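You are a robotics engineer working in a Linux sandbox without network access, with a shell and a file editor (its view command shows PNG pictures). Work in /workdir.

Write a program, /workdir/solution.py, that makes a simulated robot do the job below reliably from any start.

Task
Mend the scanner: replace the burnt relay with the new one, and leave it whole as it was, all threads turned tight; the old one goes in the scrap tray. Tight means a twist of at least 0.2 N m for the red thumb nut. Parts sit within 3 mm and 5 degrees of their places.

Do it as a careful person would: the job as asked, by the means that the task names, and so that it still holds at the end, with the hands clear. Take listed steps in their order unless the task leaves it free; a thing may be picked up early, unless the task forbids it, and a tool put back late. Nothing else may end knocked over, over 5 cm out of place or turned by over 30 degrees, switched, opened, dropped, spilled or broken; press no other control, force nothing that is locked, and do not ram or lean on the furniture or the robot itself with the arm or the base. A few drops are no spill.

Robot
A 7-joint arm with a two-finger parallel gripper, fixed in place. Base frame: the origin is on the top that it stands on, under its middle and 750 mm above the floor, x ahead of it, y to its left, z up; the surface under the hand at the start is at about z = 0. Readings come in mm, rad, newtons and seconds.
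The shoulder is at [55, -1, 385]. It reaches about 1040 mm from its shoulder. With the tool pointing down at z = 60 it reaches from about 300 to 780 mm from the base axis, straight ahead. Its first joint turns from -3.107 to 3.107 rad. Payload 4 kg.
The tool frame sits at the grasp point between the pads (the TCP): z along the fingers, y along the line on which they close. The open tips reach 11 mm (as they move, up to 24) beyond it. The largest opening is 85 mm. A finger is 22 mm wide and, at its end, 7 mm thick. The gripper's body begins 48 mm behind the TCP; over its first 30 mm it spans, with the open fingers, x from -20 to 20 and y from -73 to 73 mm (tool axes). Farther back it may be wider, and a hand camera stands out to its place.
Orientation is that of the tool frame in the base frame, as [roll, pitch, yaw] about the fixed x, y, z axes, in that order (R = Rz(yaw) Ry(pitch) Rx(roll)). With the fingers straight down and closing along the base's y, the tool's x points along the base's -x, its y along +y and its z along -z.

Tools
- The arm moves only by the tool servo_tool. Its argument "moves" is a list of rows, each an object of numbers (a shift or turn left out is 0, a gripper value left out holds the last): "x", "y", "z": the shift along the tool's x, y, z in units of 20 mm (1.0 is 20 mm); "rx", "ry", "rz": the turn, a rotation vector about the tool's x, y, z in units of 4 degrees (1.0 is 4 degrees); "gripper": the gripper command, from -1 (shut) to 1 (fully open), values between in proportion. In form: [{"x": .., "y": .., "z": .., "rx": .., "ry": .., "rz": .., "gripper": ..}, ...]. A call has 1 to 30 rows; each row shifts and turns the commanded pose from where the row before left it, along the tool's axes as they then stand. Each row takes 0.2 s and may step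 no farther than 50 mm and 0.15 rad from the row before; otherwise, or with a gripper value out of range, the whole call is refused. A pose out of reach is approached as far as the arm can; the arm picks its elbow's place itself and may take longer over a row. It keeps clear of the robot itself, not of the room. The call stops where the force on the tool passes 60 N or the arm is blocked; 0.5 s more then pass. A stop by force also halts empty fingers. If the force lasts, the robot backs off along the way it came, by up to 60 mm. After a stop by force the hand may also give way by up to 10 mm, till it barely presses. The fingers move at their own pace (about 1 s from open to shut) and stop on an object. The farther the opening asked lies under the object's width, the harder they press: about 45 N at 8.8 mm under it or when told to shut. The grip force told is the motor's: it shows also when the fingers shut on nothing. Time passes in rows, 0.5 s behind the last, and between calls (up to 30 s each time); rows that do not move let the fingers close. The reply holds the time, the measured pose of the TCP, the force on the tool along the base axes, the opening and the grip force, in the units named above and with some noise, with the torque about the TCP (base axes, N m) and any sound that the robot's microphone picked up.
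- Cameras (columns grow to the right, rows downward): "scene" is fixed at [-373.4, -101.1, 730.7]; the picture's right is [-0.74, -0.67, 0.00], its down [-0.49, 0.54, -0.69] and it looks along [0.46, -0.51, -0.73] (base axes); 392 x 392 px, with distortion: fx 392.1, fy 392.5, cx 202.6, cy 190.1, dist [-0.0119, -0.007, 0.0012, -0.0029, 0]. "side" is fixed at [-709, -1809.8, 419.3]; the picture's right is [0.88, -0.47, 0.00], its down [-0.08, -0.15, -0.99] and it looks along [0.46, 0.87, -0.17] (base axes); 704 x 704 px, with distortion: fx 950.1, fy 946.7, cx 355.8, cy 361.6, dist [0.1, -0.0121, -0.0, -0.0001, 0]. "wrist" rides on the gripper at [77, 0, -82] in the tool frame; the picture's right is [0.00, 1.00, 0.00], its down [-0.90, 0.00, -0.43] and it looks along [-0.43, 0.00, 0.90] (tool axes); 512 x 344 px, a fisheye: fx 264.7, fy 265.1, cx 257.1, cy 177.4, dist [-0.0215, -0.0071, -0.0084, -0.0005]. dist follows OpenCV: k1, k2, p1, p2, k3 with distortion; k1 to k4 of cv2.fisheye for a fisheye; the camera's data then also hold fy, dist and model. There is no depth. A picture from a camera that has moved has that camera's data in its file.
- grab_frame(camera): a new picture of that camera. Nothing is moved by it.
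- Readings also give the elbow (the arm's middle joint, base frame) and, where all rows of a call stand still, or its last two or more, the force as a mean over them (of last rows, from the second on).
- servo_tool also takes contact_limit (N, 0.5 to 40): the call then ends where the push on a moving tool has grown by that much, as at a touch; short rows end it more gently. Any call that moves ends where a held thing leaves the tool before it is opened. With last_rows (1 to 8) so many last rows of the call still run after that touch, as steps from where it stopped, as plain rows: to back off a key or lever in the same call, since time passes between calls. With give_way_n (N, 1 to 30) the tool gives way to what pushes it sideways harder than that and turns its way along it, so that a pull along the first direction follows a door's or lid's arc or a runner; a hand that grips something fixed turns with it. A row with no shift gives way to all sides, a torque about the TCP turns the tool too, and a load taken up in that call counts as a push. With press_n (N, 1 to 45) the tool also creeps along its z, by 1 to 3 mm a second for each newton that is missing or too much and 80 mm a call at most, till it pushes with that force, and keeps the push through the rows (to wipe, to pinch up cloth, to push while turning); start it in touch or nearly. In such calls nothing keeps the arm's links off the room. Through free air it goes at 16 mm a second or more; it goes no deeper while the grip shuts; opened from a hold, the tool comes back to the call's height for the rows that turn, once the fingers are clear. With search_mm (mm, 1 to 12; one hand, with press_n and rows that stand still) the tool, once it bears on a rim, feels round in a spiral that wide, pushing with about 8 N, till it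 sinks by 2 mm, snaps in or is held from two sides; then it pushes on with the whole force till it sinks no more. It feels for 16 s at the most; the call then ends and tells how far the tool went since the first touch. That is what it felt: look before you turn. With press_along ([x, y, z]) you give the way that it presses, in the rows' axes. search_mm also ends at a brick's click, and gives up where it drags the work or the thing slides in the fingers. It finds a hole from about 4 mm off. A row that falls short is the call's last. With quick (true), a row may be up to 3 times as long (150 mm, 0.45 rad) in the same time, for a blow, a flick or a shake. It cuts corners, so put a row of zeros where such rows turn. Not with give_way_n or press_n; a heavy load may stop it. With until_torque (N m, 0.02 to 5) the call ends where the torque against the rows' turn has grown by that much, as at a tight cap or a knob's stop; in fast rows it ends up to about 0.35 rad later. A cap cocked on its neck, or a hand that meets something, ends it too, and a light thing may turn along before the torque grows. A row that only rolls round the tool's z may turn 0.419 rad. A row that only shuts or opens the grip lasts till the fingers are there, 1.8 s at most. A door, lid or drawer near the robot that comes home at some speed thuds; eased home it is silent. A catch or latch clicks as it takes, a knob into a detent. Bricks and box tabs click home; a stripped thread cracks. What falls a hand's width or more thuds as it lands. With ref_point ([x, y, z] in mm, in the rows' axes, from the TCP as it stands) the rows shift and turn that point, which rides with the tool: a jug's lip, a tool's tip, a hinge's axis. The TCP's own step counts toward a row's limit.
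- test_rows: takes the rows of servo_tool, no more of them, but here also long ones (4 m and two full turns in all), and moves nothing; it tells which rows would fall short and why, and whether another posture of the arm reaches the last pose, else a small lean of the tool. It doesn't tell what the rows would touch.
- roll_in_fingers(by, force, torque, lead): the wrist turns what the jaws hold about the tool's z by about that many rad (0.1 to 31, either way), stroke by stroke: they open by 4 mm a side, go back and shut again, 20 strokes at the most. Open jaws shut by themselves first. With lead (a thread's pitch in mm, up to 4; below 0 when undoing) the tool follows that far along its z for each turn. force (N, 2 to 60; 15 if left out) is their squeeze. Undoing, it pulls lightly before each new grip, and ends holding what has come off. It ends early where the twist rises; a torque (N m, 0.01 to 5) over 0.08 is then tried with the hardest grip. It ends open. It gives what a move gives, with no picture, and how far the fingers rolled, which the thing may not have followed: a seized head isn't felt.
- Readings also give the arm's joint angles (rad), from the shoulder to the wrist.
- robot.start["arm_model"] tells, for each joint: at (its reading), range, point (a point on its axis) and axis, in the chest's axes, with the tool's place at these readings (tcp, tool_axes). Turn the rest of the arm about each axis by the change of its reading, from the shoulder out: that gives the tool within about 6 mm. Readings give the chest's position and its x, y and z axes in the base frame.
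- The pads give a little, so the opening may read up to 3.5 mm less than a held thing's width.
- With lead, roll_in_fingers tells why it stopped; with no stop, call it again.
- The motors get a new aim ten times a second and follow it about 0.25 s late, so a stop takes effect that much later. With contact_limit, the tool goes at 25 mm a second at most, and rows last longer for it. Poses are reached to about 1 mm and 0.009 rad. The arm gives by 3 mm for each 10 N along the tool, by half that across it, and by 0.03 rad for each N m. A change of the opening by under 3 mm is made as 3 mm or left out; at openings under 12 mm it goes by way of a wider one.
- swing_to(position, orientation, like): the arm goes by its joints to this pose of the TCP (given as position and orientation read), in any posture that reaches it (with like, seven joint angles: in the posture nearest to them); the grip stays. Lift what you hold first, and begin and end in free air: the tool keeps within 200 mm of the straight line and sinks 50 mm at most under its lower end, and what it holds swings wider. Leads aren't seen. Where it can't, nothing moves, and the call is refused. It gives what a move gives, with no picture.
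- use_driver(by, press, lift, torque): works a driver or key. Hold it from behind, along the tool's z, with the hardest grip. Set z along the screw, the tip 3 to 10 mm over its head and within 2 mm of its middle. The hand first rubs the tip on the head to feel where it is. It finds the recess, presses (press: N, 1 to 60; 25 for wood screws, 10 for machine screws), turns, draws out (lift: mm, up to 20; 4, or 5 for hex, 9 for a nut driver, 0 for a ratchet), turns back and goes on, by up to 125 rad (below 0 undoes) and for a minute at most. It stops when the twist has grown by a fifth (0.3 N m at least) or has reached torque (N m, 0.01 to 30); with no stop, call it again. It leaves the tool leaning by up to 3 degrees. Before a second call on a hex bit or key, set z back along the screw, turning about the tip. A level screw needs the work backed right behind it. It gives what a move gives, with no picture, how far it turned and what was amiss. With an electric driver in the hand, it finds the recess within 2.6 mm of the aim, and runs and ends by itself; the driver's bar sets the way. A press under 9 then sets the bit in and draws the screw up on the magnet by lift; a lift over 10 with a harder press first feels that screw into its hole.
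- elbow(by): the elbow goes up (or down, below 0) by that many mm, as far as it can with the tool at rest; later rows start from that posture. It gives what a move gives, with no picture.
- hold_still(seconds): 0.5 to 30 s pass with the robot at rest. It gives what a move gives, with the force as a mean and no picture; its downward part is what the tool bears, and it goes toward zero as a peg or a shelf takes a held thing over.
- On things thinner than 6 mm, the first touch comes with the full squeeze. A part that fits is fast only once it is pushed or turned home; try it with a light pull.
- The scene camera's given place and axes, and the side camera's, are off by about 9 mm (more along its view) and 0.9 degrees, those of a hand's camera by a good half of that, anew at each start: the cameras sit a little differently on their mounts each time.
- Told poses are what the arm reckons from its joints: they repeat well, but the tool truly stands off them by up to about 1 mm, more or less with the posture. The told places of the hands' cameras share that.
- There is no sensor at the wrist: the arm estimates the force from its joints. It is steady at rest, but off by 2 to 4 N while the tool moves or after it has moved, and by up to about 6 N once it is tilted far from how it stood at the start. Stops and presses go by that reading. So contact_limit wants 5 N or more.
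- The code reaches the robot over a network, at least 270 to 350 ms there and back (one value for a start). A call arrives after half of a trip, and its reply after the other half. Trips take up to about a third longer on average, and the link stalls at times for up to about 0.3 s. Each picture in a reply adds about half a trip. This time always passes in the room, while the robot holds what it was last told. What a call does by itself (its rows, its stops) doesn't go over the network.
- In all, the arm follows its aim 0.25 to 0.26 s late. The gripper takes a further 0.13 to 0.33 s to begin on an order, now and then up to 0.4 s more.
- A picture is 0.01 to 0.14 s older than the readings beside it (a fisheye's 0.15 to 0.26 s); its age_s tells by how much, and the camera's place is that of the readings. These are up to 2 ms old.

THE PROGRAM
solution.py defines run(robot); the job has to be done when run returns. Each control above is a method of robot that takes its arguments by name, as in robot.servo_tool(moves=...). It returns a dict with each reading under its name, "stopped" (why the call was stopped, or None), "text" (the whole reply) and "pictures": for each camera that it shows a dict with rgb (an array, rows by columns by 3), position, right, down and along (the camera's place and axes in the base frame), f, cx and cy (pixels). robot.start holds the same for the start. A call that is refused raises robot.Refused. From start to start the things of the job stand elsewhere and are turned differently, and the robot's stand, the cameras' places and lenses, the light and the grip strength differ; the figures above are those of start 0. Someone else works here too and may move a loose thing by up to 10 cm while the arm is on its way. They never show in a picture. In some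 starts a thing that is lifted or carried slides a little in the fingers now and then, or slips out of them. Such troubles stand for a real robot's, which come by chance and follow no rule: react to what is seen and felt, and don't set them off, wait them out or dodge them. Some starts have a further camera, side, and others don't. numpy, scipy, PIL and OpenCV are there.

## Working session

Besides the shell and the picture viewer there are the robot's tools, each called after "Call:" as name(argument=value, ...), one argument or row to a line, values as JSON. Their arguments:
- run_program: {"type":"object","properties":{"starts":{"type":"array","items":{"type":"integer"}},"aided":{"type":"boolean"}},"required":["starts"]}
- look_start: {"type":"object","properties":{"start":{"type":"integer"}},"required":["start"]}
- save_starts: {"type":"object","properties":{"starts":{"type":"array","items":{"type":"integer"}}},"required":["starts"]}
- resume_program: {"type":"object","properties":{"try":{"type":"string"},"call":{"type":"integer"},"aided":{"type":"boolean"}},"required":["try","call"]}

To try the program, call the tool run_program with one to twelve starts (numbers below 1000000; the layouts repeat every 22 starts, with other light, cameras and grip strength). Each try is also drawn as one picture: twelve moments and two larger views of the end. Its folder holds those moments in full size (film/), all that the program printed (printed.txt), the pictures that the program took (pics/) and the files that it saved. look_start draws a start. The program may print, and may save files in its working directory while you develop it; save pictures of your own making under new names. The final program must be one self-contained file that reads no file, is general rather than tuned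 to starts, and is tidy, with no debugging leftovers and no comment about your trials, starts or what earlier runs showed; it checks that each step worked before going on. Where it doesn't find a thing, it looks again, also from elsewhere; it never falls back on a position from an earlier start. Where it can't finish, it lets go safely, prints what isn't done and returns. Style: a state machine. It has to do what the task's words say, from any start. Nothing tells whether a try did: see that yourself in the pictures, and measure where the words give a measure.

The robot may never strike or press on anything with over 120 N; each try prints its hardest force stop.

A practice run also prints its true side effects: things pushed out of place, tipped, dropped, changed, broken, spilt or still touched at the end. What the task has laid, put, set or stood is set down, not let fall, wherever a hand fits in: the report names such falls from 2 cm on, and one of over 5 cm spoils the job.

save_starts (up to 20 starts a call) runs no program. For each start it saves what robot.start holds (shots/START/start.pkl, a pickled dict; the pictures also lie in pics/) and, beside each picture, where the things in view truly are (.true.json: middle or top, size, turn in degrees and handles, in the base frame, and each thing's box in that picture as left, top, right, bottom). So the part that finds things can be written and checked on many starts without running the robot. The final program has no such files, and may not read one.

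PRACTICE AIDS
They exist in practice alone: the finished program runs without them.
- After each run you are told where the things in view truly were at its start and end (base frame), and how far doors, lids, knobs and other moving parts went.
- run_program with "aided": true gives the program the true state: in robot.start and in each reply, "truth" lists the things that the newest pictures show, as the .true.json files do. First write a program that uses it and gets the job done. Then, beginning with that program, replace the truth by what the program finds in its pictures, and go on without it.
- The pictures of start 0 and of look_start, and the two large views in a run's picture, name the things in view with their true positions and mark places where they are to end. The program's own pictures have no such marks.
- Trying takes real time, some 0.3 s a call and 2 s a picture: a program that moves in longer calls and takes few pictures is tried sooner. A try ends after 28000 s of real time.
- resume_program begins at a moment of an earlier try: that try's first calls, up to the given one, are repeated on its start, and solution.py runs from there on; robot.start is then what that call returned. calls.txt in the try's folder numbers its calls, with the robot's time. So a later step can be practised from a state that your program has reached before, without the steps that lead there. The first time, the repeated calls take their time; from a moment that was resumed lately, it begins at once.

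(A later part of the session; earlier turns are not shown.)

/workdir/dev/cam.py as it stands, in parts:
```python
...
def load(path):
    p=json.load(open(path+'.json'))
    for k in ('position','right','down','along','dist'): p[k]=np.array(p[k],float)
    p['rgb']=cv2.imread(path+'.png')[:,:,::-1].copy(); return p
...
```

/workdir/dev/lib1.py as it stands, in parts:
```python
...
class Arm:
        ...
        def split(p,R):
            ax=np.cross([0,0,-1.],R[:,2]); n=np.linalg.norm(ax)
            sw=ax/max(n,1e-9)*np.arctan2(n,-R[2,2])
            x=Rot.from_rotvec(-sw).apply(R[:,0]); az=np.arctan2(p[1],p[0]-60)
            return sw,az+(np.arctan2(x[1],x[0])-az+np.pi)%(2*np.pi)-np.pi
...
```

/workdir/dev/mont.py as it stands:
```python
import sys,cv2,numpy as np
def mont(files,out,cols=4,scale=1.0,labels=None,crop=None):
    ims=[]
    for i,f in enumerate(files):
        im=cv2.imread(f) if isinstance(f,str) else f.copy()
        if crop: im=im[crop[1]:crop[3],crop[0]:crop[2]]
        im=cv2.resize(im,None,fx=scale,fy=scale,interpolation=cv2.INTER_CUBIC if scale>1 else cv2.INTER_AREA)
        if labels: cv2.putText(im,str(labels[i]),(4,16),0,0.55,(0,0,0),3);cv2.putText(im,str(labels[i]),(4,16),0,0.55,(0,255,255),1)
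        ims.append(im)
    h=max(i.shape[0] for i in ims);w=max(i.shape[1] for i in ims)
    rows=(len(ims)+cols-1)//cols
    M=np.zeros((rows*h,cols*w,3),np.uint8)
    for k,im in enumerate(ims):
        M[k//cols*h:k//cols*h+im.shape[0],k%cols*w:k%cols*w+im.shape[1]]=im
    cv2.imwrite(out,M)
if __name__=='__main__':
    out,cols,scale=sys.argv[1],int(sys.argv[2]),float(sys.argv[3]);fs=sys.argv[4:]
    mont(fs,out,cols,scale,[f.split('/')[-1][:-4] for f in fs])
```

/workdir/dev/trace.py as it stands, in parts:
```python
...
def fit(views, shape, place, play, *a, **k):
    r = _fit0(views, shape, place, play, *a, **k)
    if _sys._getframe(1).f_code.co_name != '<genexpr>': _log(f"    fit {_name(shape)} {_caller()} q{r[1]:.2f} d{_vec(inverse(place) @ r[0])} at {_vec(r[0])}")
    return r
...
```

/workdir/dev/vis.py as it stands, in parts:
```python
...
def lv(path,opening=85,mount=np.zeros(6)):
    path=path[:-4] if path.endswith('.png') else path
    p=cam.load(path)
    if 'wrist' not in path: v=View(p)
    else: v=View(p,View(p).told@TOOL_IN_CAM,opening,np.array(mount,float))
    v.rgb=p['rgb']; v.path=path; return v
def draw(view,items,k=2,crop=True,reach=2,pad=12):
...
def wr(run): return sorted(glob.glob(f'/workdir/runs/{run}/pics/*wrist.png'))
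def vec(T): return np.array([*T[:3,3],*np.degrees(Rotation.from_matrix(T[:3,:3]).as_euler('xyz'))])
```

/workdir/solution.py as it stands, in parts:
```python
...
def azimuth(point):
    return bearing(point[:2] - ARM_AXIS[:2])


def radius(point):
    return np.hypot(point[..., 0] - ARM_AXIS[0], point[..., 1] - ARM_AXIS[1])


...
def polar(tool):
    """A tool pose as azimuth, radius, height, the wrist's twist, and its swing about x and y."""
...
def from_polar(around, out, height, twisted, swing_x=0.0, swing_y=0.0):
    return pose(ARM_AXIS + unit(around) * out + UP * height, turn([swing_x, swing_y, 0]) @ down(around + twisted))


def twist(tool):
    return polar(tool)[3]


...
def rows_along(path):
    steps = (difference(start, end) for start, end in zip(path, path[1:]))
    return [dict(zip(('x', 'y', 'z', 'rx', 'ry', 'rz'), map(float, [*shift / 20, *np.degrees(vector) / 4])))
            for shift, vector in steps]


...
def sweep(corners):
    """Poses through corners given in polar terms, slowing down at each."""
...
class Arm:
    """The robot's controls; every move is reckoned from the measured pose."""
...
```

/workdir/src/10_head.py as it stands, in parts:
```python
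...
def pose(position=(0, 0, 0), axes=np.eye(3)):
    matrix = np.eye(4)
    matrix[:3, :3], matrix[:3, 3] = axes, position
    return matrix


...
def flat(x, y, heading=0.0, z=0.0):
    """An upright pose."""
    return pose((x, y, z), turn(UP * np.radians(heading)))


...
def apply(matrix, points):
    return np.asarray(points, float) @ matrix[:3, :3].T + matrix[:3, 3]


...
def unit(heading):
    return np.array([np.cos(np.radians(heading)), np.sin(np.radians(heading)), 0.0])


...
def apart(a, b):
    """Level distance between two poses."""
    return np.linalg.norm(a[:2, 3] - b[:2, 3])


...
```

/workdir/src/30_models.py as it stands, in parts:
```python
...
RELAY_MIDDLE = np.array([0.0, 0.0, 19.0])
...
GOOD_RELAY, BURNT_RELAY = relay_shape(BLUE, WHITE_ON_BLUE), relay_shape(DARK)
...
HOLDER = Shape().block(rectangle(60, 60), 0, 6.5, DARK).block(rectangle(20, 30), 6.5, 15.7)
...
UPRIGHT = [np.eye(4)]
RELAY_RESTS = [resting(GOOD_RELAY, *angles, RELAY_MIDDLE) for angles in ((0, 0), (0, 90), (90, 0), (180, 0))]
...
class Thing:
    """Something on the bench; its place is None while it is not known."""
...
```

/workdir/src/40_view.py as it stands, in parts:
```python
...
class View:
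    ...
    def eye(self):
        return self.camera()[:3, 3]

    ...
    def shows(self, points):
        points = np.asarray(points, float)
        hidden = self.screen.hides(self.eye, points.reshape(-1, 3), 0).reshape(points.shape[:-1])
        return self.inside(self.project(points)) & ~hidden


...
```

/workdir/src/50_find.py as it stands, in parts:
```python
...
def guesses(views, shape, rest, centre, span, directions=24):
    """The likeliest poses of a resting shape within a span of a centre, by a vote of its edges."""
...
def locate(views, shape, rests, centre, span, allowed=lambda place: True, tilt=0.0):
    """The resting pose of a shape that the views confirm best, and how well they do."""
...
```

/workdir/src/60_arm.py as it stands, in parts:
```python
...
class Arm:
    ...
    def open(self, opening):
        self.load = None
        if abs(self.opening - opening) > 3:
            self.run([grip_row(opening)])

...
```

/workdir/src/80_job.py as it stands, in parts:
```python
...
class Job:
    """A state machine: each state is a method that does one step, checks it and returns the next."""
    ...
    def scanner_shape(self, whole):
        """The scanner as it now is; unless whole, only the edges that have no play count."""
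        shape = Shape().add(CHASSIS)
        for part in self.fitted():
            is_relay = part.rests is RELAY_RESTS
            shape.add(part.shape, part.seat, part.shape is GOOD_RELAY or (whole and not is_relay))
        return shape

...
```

View /workdir/runs/014_start1/film.png

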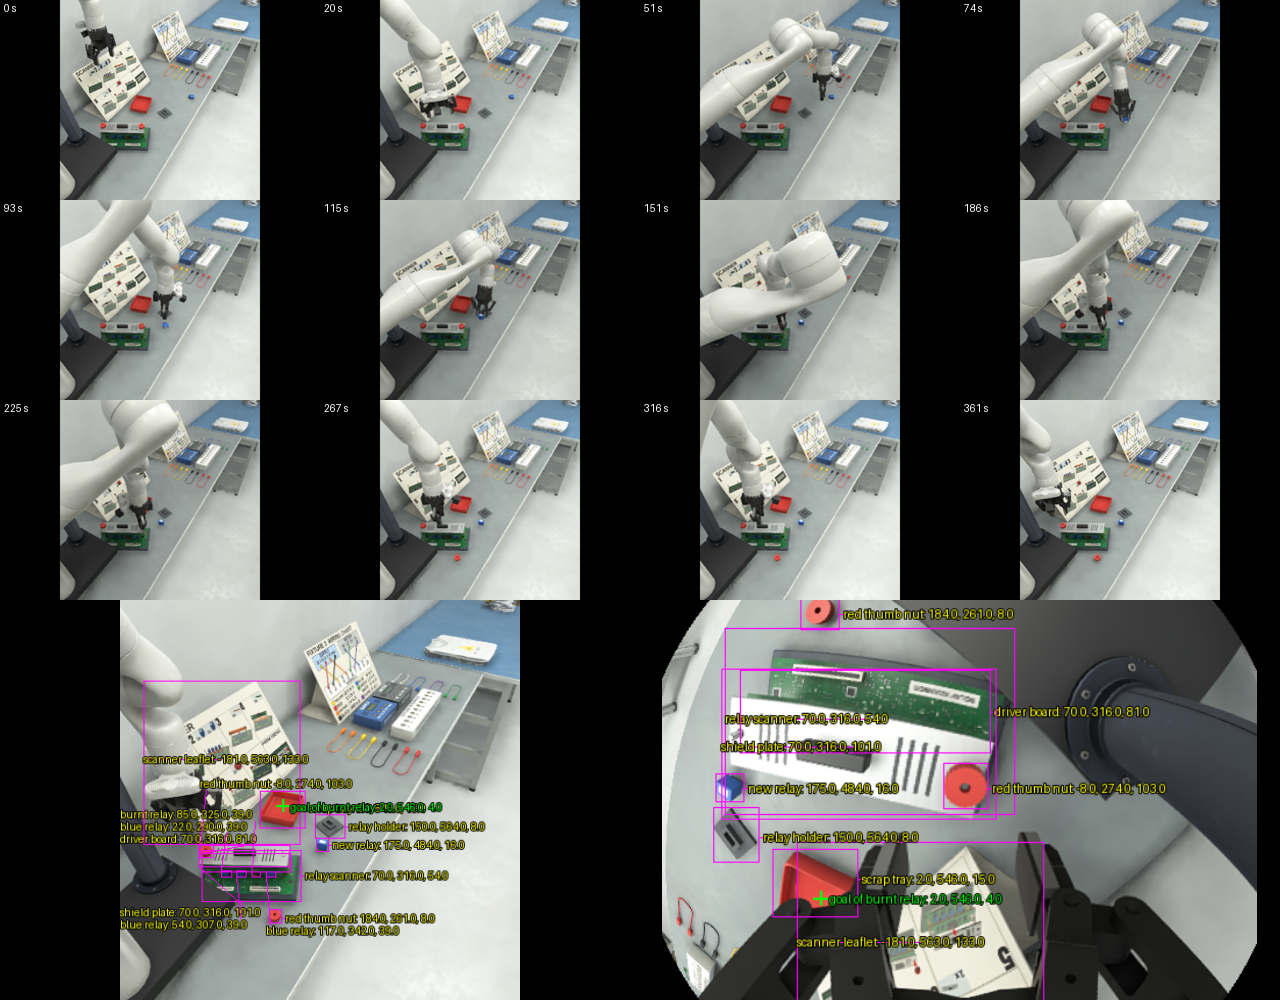

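```bash
cd /workdir; grep -m1 'meet the robot' runs/014_start1/log.txt; grep -n -E '^ *[0-9]+' runs/014_start1/calls.txt | sed -n '105,116p' | cut -c1-200
cat src/*.py > solution.py; cat >> solution.py <<'EOF'

def run(robot):
    arm = Arm(robot)
    print(arm.tool[:3,3], twist(arm.tool), robot.start['joint angles'])
    nut = np.array([-8., 274., 0])
    for tw in range(-170, 171, 20):
        out = []
        for z in (230, 200, 175, 150, 135, 121):
            goal = from_polar(azimuth(nut), radius(nut), z, tw)
            a, b = polar(arm.tool), polar(goal)
            over = b.copy(); over[2] = 260; up = a.copy(); up[2] = 260; far = up.copy(); far[1] = 420; far2 = far.copy(); far2[3] = b[3]
            path = sweep([a, up, far, far2, over])
            path = path[:-1:len(path)//26+1] + path[-1:] + [goal]
            t = robot.test_rows(moves=rows_along(path))['text']
            out.append('ok' if 'fall short' not in t else f'[{len(path)-1}]' + t[:150])
            if out[-1] != 'ok': break
        print(tw, out)
EOF
```

```text
  274 steer<reach_for<unscrew [ -6.4 276.  175.2] tw-152 ln0.2 F[-1.7, 1.4, 0.7] Tz-0.1 op41.0 g0.1 q3=-0.4 out of reach, approached as far as the arm can: row 1 (row 1: the arm would meet the robot's body; short by 5.
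105:105 284.4 s grab_frame
106:106 288.8 s servo_tool
107:107 289.9 s servo_tool
108:108 290.9 s servo_tool
109:109 292.0 s servo_tool
110:110 293.1 s servo_tool
111:111 294.2 s servo_tool
112:112 296.2 s servo_tool
113:113 299.7 s servo_tool
114:114 300.1 s grab_frame
115:115 304.4 s servo_tool
116:116 305.6 s servo_tool
```

Call:
resume_program(
  try="014_start1",
  call=105,
)

```text
start 1: the program ran to its end; ended at 323 s after 91 calls; force stops 0; side effects: none; picture: runs/015_start1/film.png
truly, at the start (base frame, mm): relay scanner middle [70.0, 316.0, 54.0], turned 29.0 degrees; orange hold-down bar middle [70.0, 316.0, 63.0], turned 29.0 degrees; driver board middle [70.0, 316.0, 81.0], turned 29.0 degrees; shield plate middle [70.0, 316.0, 101.0], turned 29.0 degrees; blue relay middle [22.0, 290.0, 39.0], turned 29.0 degrees; blue relay middle [54.0, 307.0, 39.0], turned 29.0 degrees; new relay middle [228.0, 758.0, 8.0], turned -151.0 degrees; blue relay middle [117.0, 342.0, 39.0], turned 29.0 degrees; red thumb nut middle [-8.0, 274.0, 103.0], turned 29.0 degrees; red thumb nut middle [147.0, 358.0, 103.0], turned 29.0 degrees; burnt relay middle [85.0, 325.0, 39.0], turned 29.0 degrees; scrap tray top [2.0, 546.0, 4.0], turned -75.0 degrees; scanner leaflet middle [-181.0, 563.0, 133.0], turned 90.0 degrees; scrap tray middle [2.0, 546.0, 15.0], turned -75.0 degrees; relay holder middle [150.0, 564.0, 8.0], turned 72.0 degrees
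truly, at the end (base frame, mm): relay scanner middle [70.0, 316.0, 54.0], turned 29.0 degrees; orange hold-down bar middle [70.0, 316.0, 63.0], turned 29.0 degrees; driver board middle [70.0, 316.0, 81.0], turned 29.0 degrees; shield plate middle [70.0, 316.0, 101.0], turned 29.0 degrees; blue relay middle [22.0, 290.0, 39.0], turned 29.0 degrees; blue relay middle [54.0, 307.0, 39.0], turned 29.0 degrees; new relay middle [175.0, 484.0, 16.0], turned 104.0 degrees; blue relay middle [117.0, 342.0, 39.0], turned 29.0 degrees; red thumb nut middle [-8.0, 274.0, 103.0], turned 29.0 degrees; red thumb nut middle [184.0, 261.0, 8.0], turned 18.0 degrees; burnt relay middle [85.0, 325.0, 39.0], turned 29.0 degrees; scrap tray top [2.0, 546.0, 4.0], turned -75.0 degrees; scrap tray middle [2.0, 546.0, 15.0], turned -75.0 degrees; relay holder middle [150.0, 564.0, 8.0], turned 72.0 degrees; scanner leaflet middle [-181.0, 563.0, 133.0], turned 90.0 degrees
[ 69.5 316.2 170.1] -59.80361966110165 [1.054, 0.546, -0.641, 2.236, 0.634, 0.541, -1.686]
-170 ["[16]would fall short: row 16 (row 16: the arm would meet the robot's body; short by 26.0 mm and 0.0 rad; another posture of the arm reaches the last pose)"]
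-150 ['ok', 'ok', 'ok', "[15]would fall short: row 15 (row 15: the arm would meet the robot's body; short by 21.0 mm and 0.0 rad; another posture of the arm reaches the last pose)"]
-130 ['ok', 'ok', 'ok', 'ok', 'ok', 'ok']
-110 ['ok', 'ok', 'ok', 'ok', 'ok', 'ok']
-90 ['ok', 'ok', 'ok', 'ok', 'ok', 'ok']
-70 ['ok', 'ok', 'ok', 'ok', 'ok', 'ok']
-50 ['ok', 'ok', 'ok', 'ok', 'ok', 'ok']
-30 ['ok', 'ok', 'ok', 'ok', 'ok', 'ok']
-10 ['ok', 'ok', 'ok', 'ok', 'ok', 'ok']
10 ['ok', 'ok', 'ok', 'ok', 'ok', 'ok']
30 ['ok', 'ok', 'ok', 'ok', 'ok', 'ok']
50 ['ok', 'ok', 'ok', 'ok', 'ok', 'ok']
70 ['ok', 'ok', 'ok', 'ok', 'ok', 'ok']
90 ['ok', 'ok', 'ok', 'ok', 'ok', 'ok']
110 ['ok', 'ok', 'ok', 'ok', 'ok', 'ok']
130 ["[21]would fall short: row 20, 21 (row 20: the arm would meet the robot's body; short by 11.0 mm and 0.017 rad; no clear posture reaches the last pose from"]
150 ["[22]would fall short: row 21, 22 (row 21: the arm would meet the robot's body; short by 13.0 mm and 0.017 rad; no clear posture reaches the last pose from"]
170 ['ok', 'ok', 'ok', 'ok', 'ok', 'ok']
```

```bash
cd /workdir; grep -n -E 'pic|mount' runs/014_start3/log.txt | head -20; cat > /tmp/v.py <<'EOF'
exec(open('/workdir/dev/vis.py').read())
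fs=wr('014_start3'); print(len(fs), fs[-3:])
f9=wr('014_start9'); print(f9)
ims=[cv2.imread(f) for f in fs[-3:]]+[cv2.imread(f) for f in f9[-2:]]+[cv2.imread(fs[0])]
cv2.imwrite('/tmp/a.png',np.vstack([np.hstack(ims[:3]),np.hstack(ims[3:])]))
EOF
python /tmp/v.py; grep -o 'new relay[^;]*;' runs/014_start3/*.txt | head; python -c "
import json;d=json.load(open('/workdir/shots/3/pics/000_scene.true.json'));print([t for t in (d if isinstance(d,list) else d.get('things',d)) if 'new relay' in str(t) or 'holder' in str(t)])"
```

```text
4:    pic 1 look_from<overview<find_scanner op85.2
6:    pic 2 look_from<overview<find_scanner op85.2
9:    pic 3 look_from<find_scanner op85.2
11:    pic 4 look_from<find_scanner op85.2
13:    pic 5 look_from<find_scanner op85.2
15:    pic 6 look_from<find_scanner op85.2
16:    mount [ 0.08 -1.34  3.32  0.14 -0.08 -0.06] q0.87 at [ 339.41 -141.11    0.      0.      0.      9.38]
17:    mount [ 0.66 -1.41  3.33  0.11 -0.26  0.25] q0.87 at [ 339.41 -141.13    0.      0.      0.      9.03]
23:    pic 7 look_from<look_closely<find op85.2
25:    pic 8 look_from<look_closely<find op85.2
38:    pic 9 measure_in_hand<set_down<leave_on_bench op28.3
10 ['/workdir/runs/014_start3/pics/019_wrist.png', '/workdir/runs/014_start3/pics/021_wrist.png', '/workdir/runs/014_start3/pics/037_wrist.png']
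['/workdir/runs/014_start9/pics/000_wrist.png', '/workdir/runs/014_start9/pics/004_wrist.png', '/workdir/runs/014_start9/pics/006_wrist.png']
runs/014_start3/printed.txt:new relay is not in the scanner;
[{'name': 'new relay', 'centre': [627.0, -268.0, 13.0], 'size': [16.0, 28.0, 31.0], 'yaw': -34.0, 'tilt': 101, 'foot_top_z': [0.0, 25.0], 'box': [238, 322, 264, 349]}, {'name': 'relay holder', 'centre': [605.0, -236.0, 8.0], 'size': [60.0, 60.0, 15.0], 'yaw': -34.0, 'tilt': 0, 'foot_top_z': [0.0, 15.0], 'box': [234, 302, 277, 336]}]
```

View /tmp/a.png

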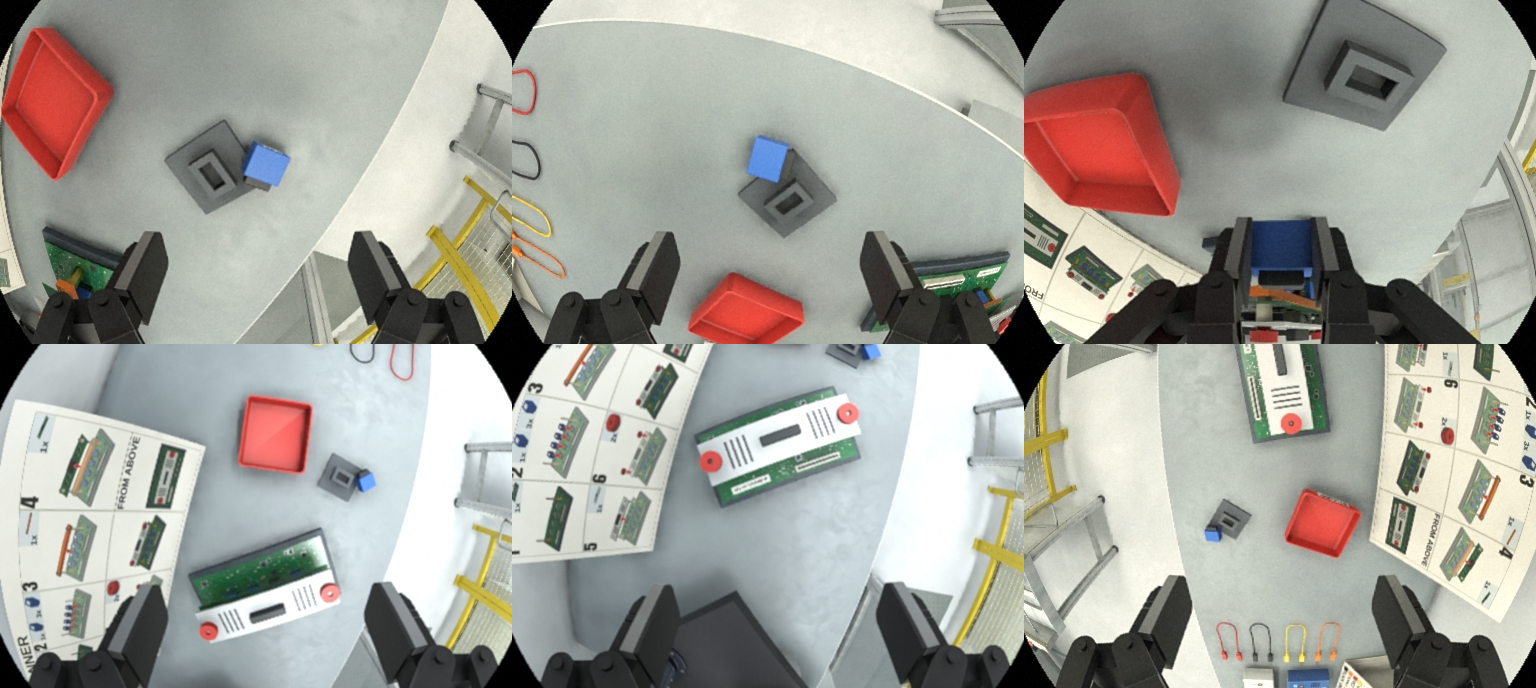

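```bash
cd /workdir; cat > /tmp/v.py <<'EOF'
exec(open('/workdir/dev/vis.py').read())
import time
f9=wr('014_start9'); vs=[lv(f) for f in f9[-2:]]
class R: start=pickle.load(open('/workdir/shots/9/start.pkl','rb'))
j=Job(R); shape=j.scanner_shape(True)
print([ (t['name'],t['centre'],t['yaw']) for t in json.load(open('/workdir/shots/9/pics/000_scene.true.json')) if 'scanner' in t['name']])
for p,s in guesses(vs[1:],shape,np.eye(4),np.array([270.,367,0]),150)[:8]:
    r=fit(vs[1:],shape,p,[10,10,0,0,0,10]); print(vec(p),s,vec(r[0]),r[1],vs[1].shows(apply(p,shape.middle)))
true=flat(270.5,367.4,-10.66)
r=fit(vs[1:],shape,true,[10,10,0,0,0,10],reaches=(12,9,6,4,3,2,2)); print(vec(r[0]),r[1])
cv2.imwrite('/tmp/a.png',draw(vs[1],[(shape,r[0])],3))
EOF
python /tmp/v.py
```

```text
Traceback (most recent call last):
  File "/tmp/v.py", line 6, in <module>
    print([ (t['name'],t['centre'],t['yaw']) for t in json.load(open('/workdir/shots/9/pics/000_scene.true.json')) if 'scanner' in t['name']])
                                                                                                                                   ~^^^^^^^^
TypeError: string indices must be integers, not 'str'
```

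View /tmp/a.png

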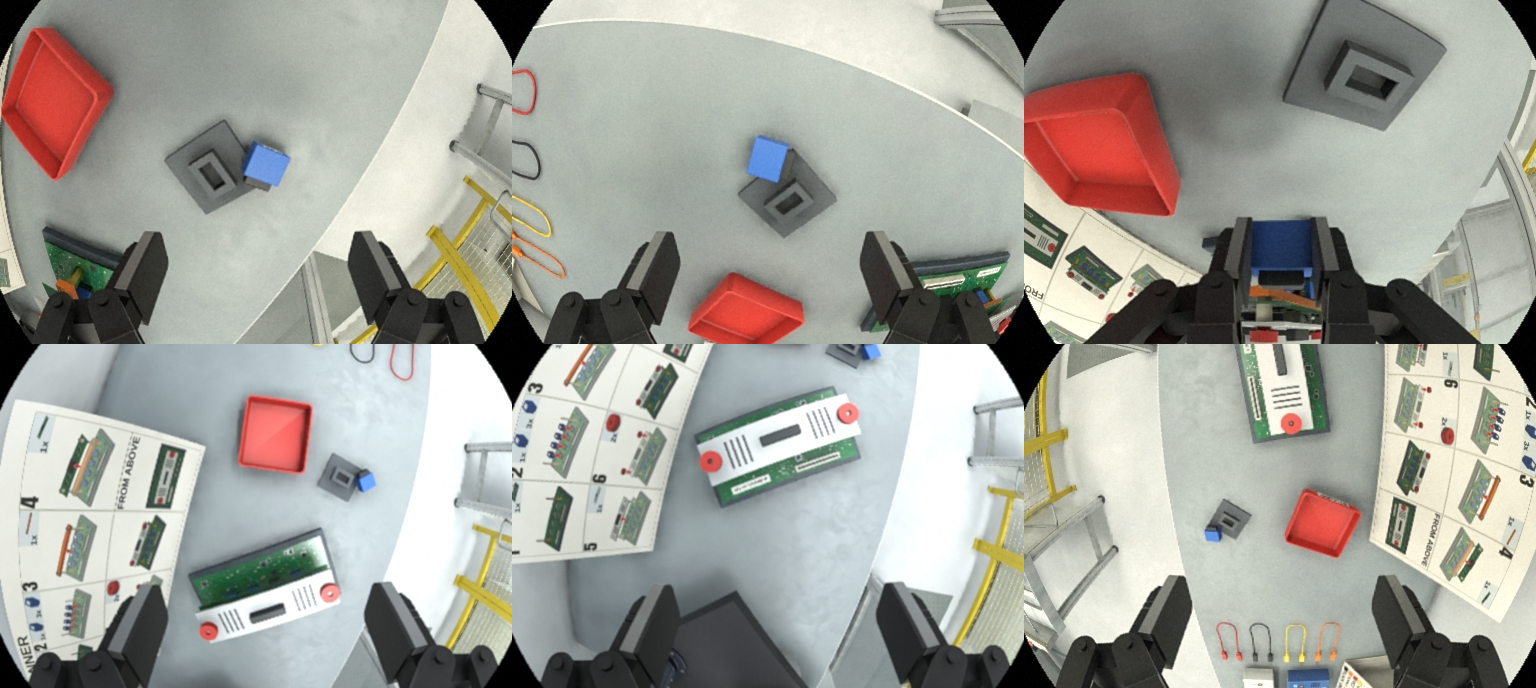

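```bash
cd /workdir; cat >> dev/vis.py <<'EOF'
def truth(n,name):
    d=json.load(open(f'/workdir/shots/{n}/pics/000_scene.true.json')); d=d if isinstance(d,list) else d['things']
    return [t for t in d if name in t['name']]
EOF
sed -i 's/^print(\[ (t.*/print(truth(9,"relay scanner"))/' /tmp/v.py; python /tmp/v.py
```

```text
[{'name': 'relay scanner', 'centre': [280.0, 368.0, 54.0], 'size': [236.0, 126.0, 107.0], 'yaw': -10.0, 'tilt': 0, 'foot_top_z': [0.0, 107.0], 'box': [93, 240, 205, 286]}]
[286.   351.     0.     0.     0.   170.19] 0.28309676 [284.27 347.59   0.     0.     0.   172.84] 0.16685545376388788 True
[278.   391.     0.     0.     0.   170.19] 0.269731 [276.36 383.68   0.     0.     0.   170.04] 0.1244999940905447 True
[ 306.    367.      0.      0.      0.   -174.68] 0.25864518 [ 304.59  366.44    0.      0.      0.   -176.01] 0.12206266464807014 True
[234.   323.     0.     0.     0.   170.19] 0.22096512 [234.05 320.44   0.     0.     0.   170.75] 0.0637725987381655 True
[190.   383.     0.     0.     0.   -12.06] 0.21846712 [191.72 383.42   0.     0.     0.    -9.47] 0.20237044014418457 True
[ 142.    447.      0.      0.      0.   -133.08] 0.21842684 [ 142.28  448.7     0.      0.      0.   -136.84] 0.15914411789216698 True
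[230.   395.     0.     0.     0.    -8.28] 0.2161125 [230.98 391.47   0.     0.     0.   -11.27] 0.06854127373865872 True
[246.   427.     0.     0.     0.   -30.97] 0.20966722 [246.65 424.19   0.     0.     0.   -34.26] 0.05718195658811444 True
[273.89 369.02   0.     0.     0.    -9.25] 0.3933682858729641
```

```bash
cd /workdir; cat > /tmp/v.py <<'EOF'
exec(open('/workdir/dev/vis.py').read())
import time
class R: start=pickle.load(open('/workdir/shots/9/start.pkl','rb'))
j=Job(R); shape=j.scanner_shape(True)
rng=np.random.default_rng(0)
for run in ['014_start%d'%n for n in (0,1,3,5,9,13)]:
    n=int(run.split('start')[1]); t=truth(n,'relay scanner')[0]; true=flat(*t['centre'][:2],t['yaw'])
    v=lv(wr(run)[2]); out=[]
    for k in range(6):
        v.mount=np.r_[rng.normal(0,3,3),rng.normal(0,.3,3)] if k else np.zeros(6)
        hint=true@flat(*(unit(rng.uniform(0,360))*18)[:2],rng.normal(0,2))
        t0=time.time()
        fs=[fit([v],shape,hint@flat(x,y),[15,15,10,0,0,5],reaches=(12,9,6,4,3,2,2)) for x in (-12,0,12) for y in (-12,0,12)]
        p,q=max(fs,key=lambda f:f[1]); p2,q2=locate([v],shape,UPRIGHT,hint[:3,3],150)
        out.append(f'{apart(p,true):.0f}/{p[2,3]:.0f}/{q:.2f}({sum(f[1]>q-.1 for f in fs)}) L{apart(p2,true):.0f}/{q2:.2f}')
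    print(run,*out,sep='  ')
EOF
python /tmp/v.py
```

```text
014_start0  7/-5/0.80(3) L6/0.72  10/-4/0.53(6) L10/0.75  4/2/0.88(3) L4/0.86  7/-4/0.88(3) L7/0.81  2/-4/0.88(2) L1/0.82  9/-3/0.79(3) L9/0.76
014_start1  8/-1/0.80(1) L8/0.80  12/-6/0.78(1) L13/0.65  7/3/0.80(2) L7/0.75  9/-6/0.80(3) L10/0.67  13/-3/0.46(4) L16/0.77  10/-0/0.46(4) L15/0.79
014_start3  1/4/0.93(2) L2/0.85  4/2/0.93(3) L4/0.91  3/2/0.93(1) L3/0.90  1/6/0.63(4) L7/0.78  6/6/0.93(2) L6/0.78  7/1/0.91(1) L7/0.90
014_start5  6/-2/0.91(2) L6/0.90  11/0/0.91(3) L11/0.91  9/-6/0.90(5) L9/0.78  7/-3/0.90(3) L7/0.88  6/1/0.91(3) L6/0.91  13/-5/0.91(1) L14/0.84
014_start9  5/15/0.58(6) L1/0.53  11/13/0.84(3) L9/0.54  3/21/0.84(2) L5/0.44  3/18/0.85(3) L20/0.17  5/16/0.84(2) L88/0.20  4/20/0.84(3) L18/0.19
014_start13  8/-4/0.93(3) L9/0.89  6/0/0.64(2) L14/0.93  22/-2/0.92(2) L22/0.91  10/-2/0.92(2) L10/0.90  13/1/0.85(1) L13/0.84  7/-9/0.93(2) L8/0.73
```

```bash
cd /workdir; cat > /tmp/v.py <<'EOF'
exec(open('/workdir/dev/vis.py').read())
import time
m=[0.66,-1.41,3.33,0.11,-0.26,0.25]
vs=[lv(f,85,m) for f in wr('014_start3')[-3:-1]]
holder=Thing('h',HOLDER,flat(604.6,-235.51,-33.64))
res=[]
for behind in ([],[holder]):
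  seen=[v.behind(behind) for v in vs]
  res=[]
  for h in range(0,360,15):
    p=flat(627,-268,h,4)@RELAY_RESTS[1]
    r=fit(seen,GOOD_RELAY,p,[10,10,4,8,8,10]); res.append((r[1],h,r[0]))
  res.sort(key=lambda r:-r[0])
  for q,h,p in res[:8]: print(round(q,2),h,apply(p,RELAY_MIDDLE),p[:3,2])
  print()
other=pose([649.11,-268.1,10.69],Rotation.from_euler('xyz',[-46.93,75.9,132.65],degrees=True).as_matrix())
print(apply(other,RELAY_MIDDLE),other[:3,2])
ims=[cv2.resize(draw(v,[(GOOD_RELAY,p)],8),(480,480)) for p in (res[0][2],other) for v in seen]
cv2.imwrite('/tmp/a.png',np.vstack([np.hstack(ims[:2]),np.hstack(ims[2:])]))
EOF
python /tmp/v.py
```

```text
0.72 0 [ 630.2  -268.25   13.92] [ 0.99  0.01 -0.17]
0.72 15 [ 630.17 -268.27   13.78] [ 0.98  0.01 -0.17]
0.71 345 [ 629.89 -268.3    13.69] [ 0.98  0.01 -0.18]
0.67 180 [ 630.37 -268.26   13.86] [-0.99 -0.01  0.16]
0.67 195 [ 630.38 -268.24   13.87] [-0.99 -0.01  0.16]
0.63 165 [ 630.66 -268.27   13.92] [-0.99  0.    0.13]
0.41 285 [ 628.2  -268.94   17.98] [ 0.05 -0.96  0.26]
0.38 255 [ 629.   -269.27   18.5 ] [-0.05 -0.97  0.24]

0.72 0 [ 630.18 -268.26   13.86] [ 0.99  0.01 -0.17]
0.72 345 [ 630.15 -268.28   13.83] [ 0.98  0.01 -0.17]
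0.71 15 [ 630.22 -268.26   13.84] [ 0.99  0.02 -0.17]
0.67 195 [ 630.38 -268.25   13.87] [-0.99 -0.01  0.16]
0.67 180 [ 630.37 -268.25   13.9 ] [-0.99 -0.01  0.16]
0.63 165 [ 630.67 -268.27   13.89] [-0.99  0.    0.13]
0.41 285 [ 628.2  -268.94   17.98] [ 0.05 -0.96  0.26]
0.38 255 [ 629.   -269.28   18.51] [-0.05 -0.97  0.25]

[ 630.38 -268.25   13.85] [-0.99 -0.01  0.17]
```

View /tmp/a.png

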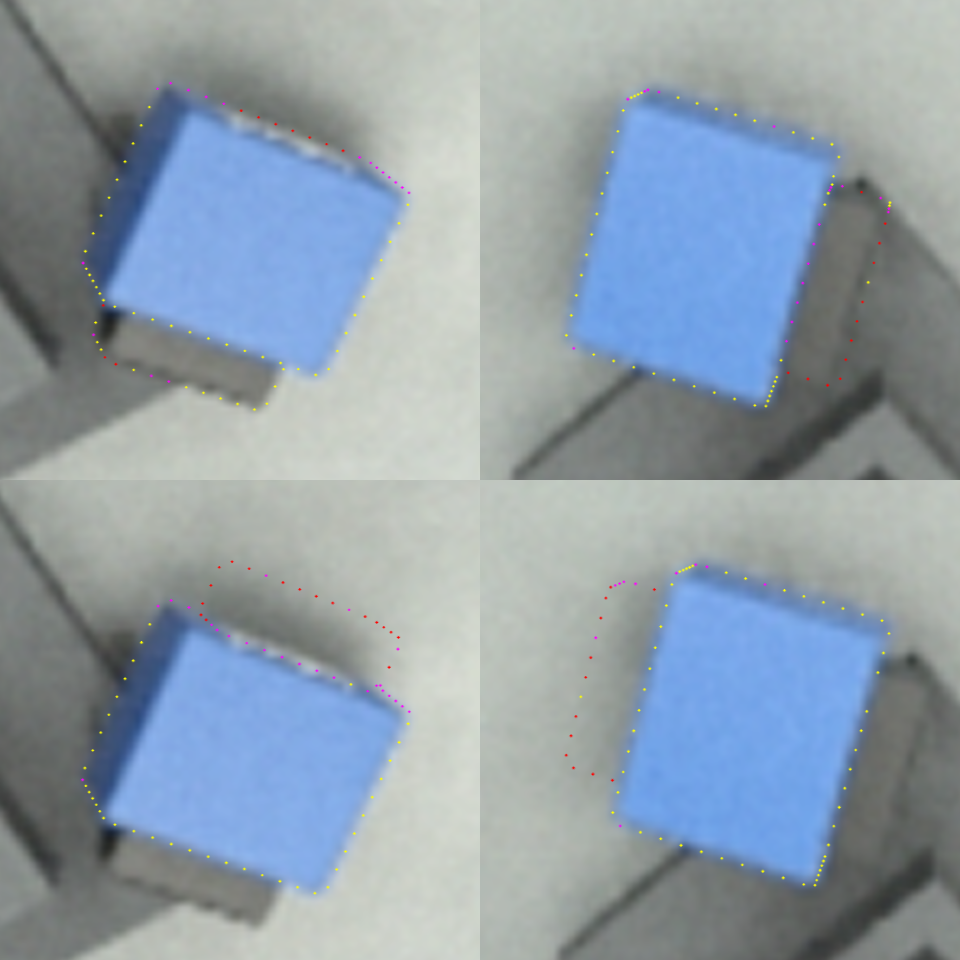

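```bash
cd /workdir; cat > /tmp/v.py <<'EOF'
exec(open('/workdir/dev/vis.py').read())
ims=[]
for run in ('014_start0','014_start5','014_start13'):
    log=open(f'runs/{run}/log.txt').read().split('\n'); fs=wr(run)
    i=next(i for i,l in enumerate(log) if l.startswith('== mount new'))
    pics=[int(l.split()[1]) for l in log[i:] if l.startswith('    pic')][:5]
    row=[cv2.imread(fs[pics[1]])[140:300,176:336], cv2.imread(fs[pics[3]])[120:280,96:416]]
    ims.append(np.hstack([cv2.resize(r,None,fx=2.6,fy=2.6,interpolation=cv2.INTER_CUBIC) for r in row]))
cv2.imwrite('/tmp/a.png',np.vstack(ims))
EOF
python /tmp/v.py
```

```text
(no output)
```

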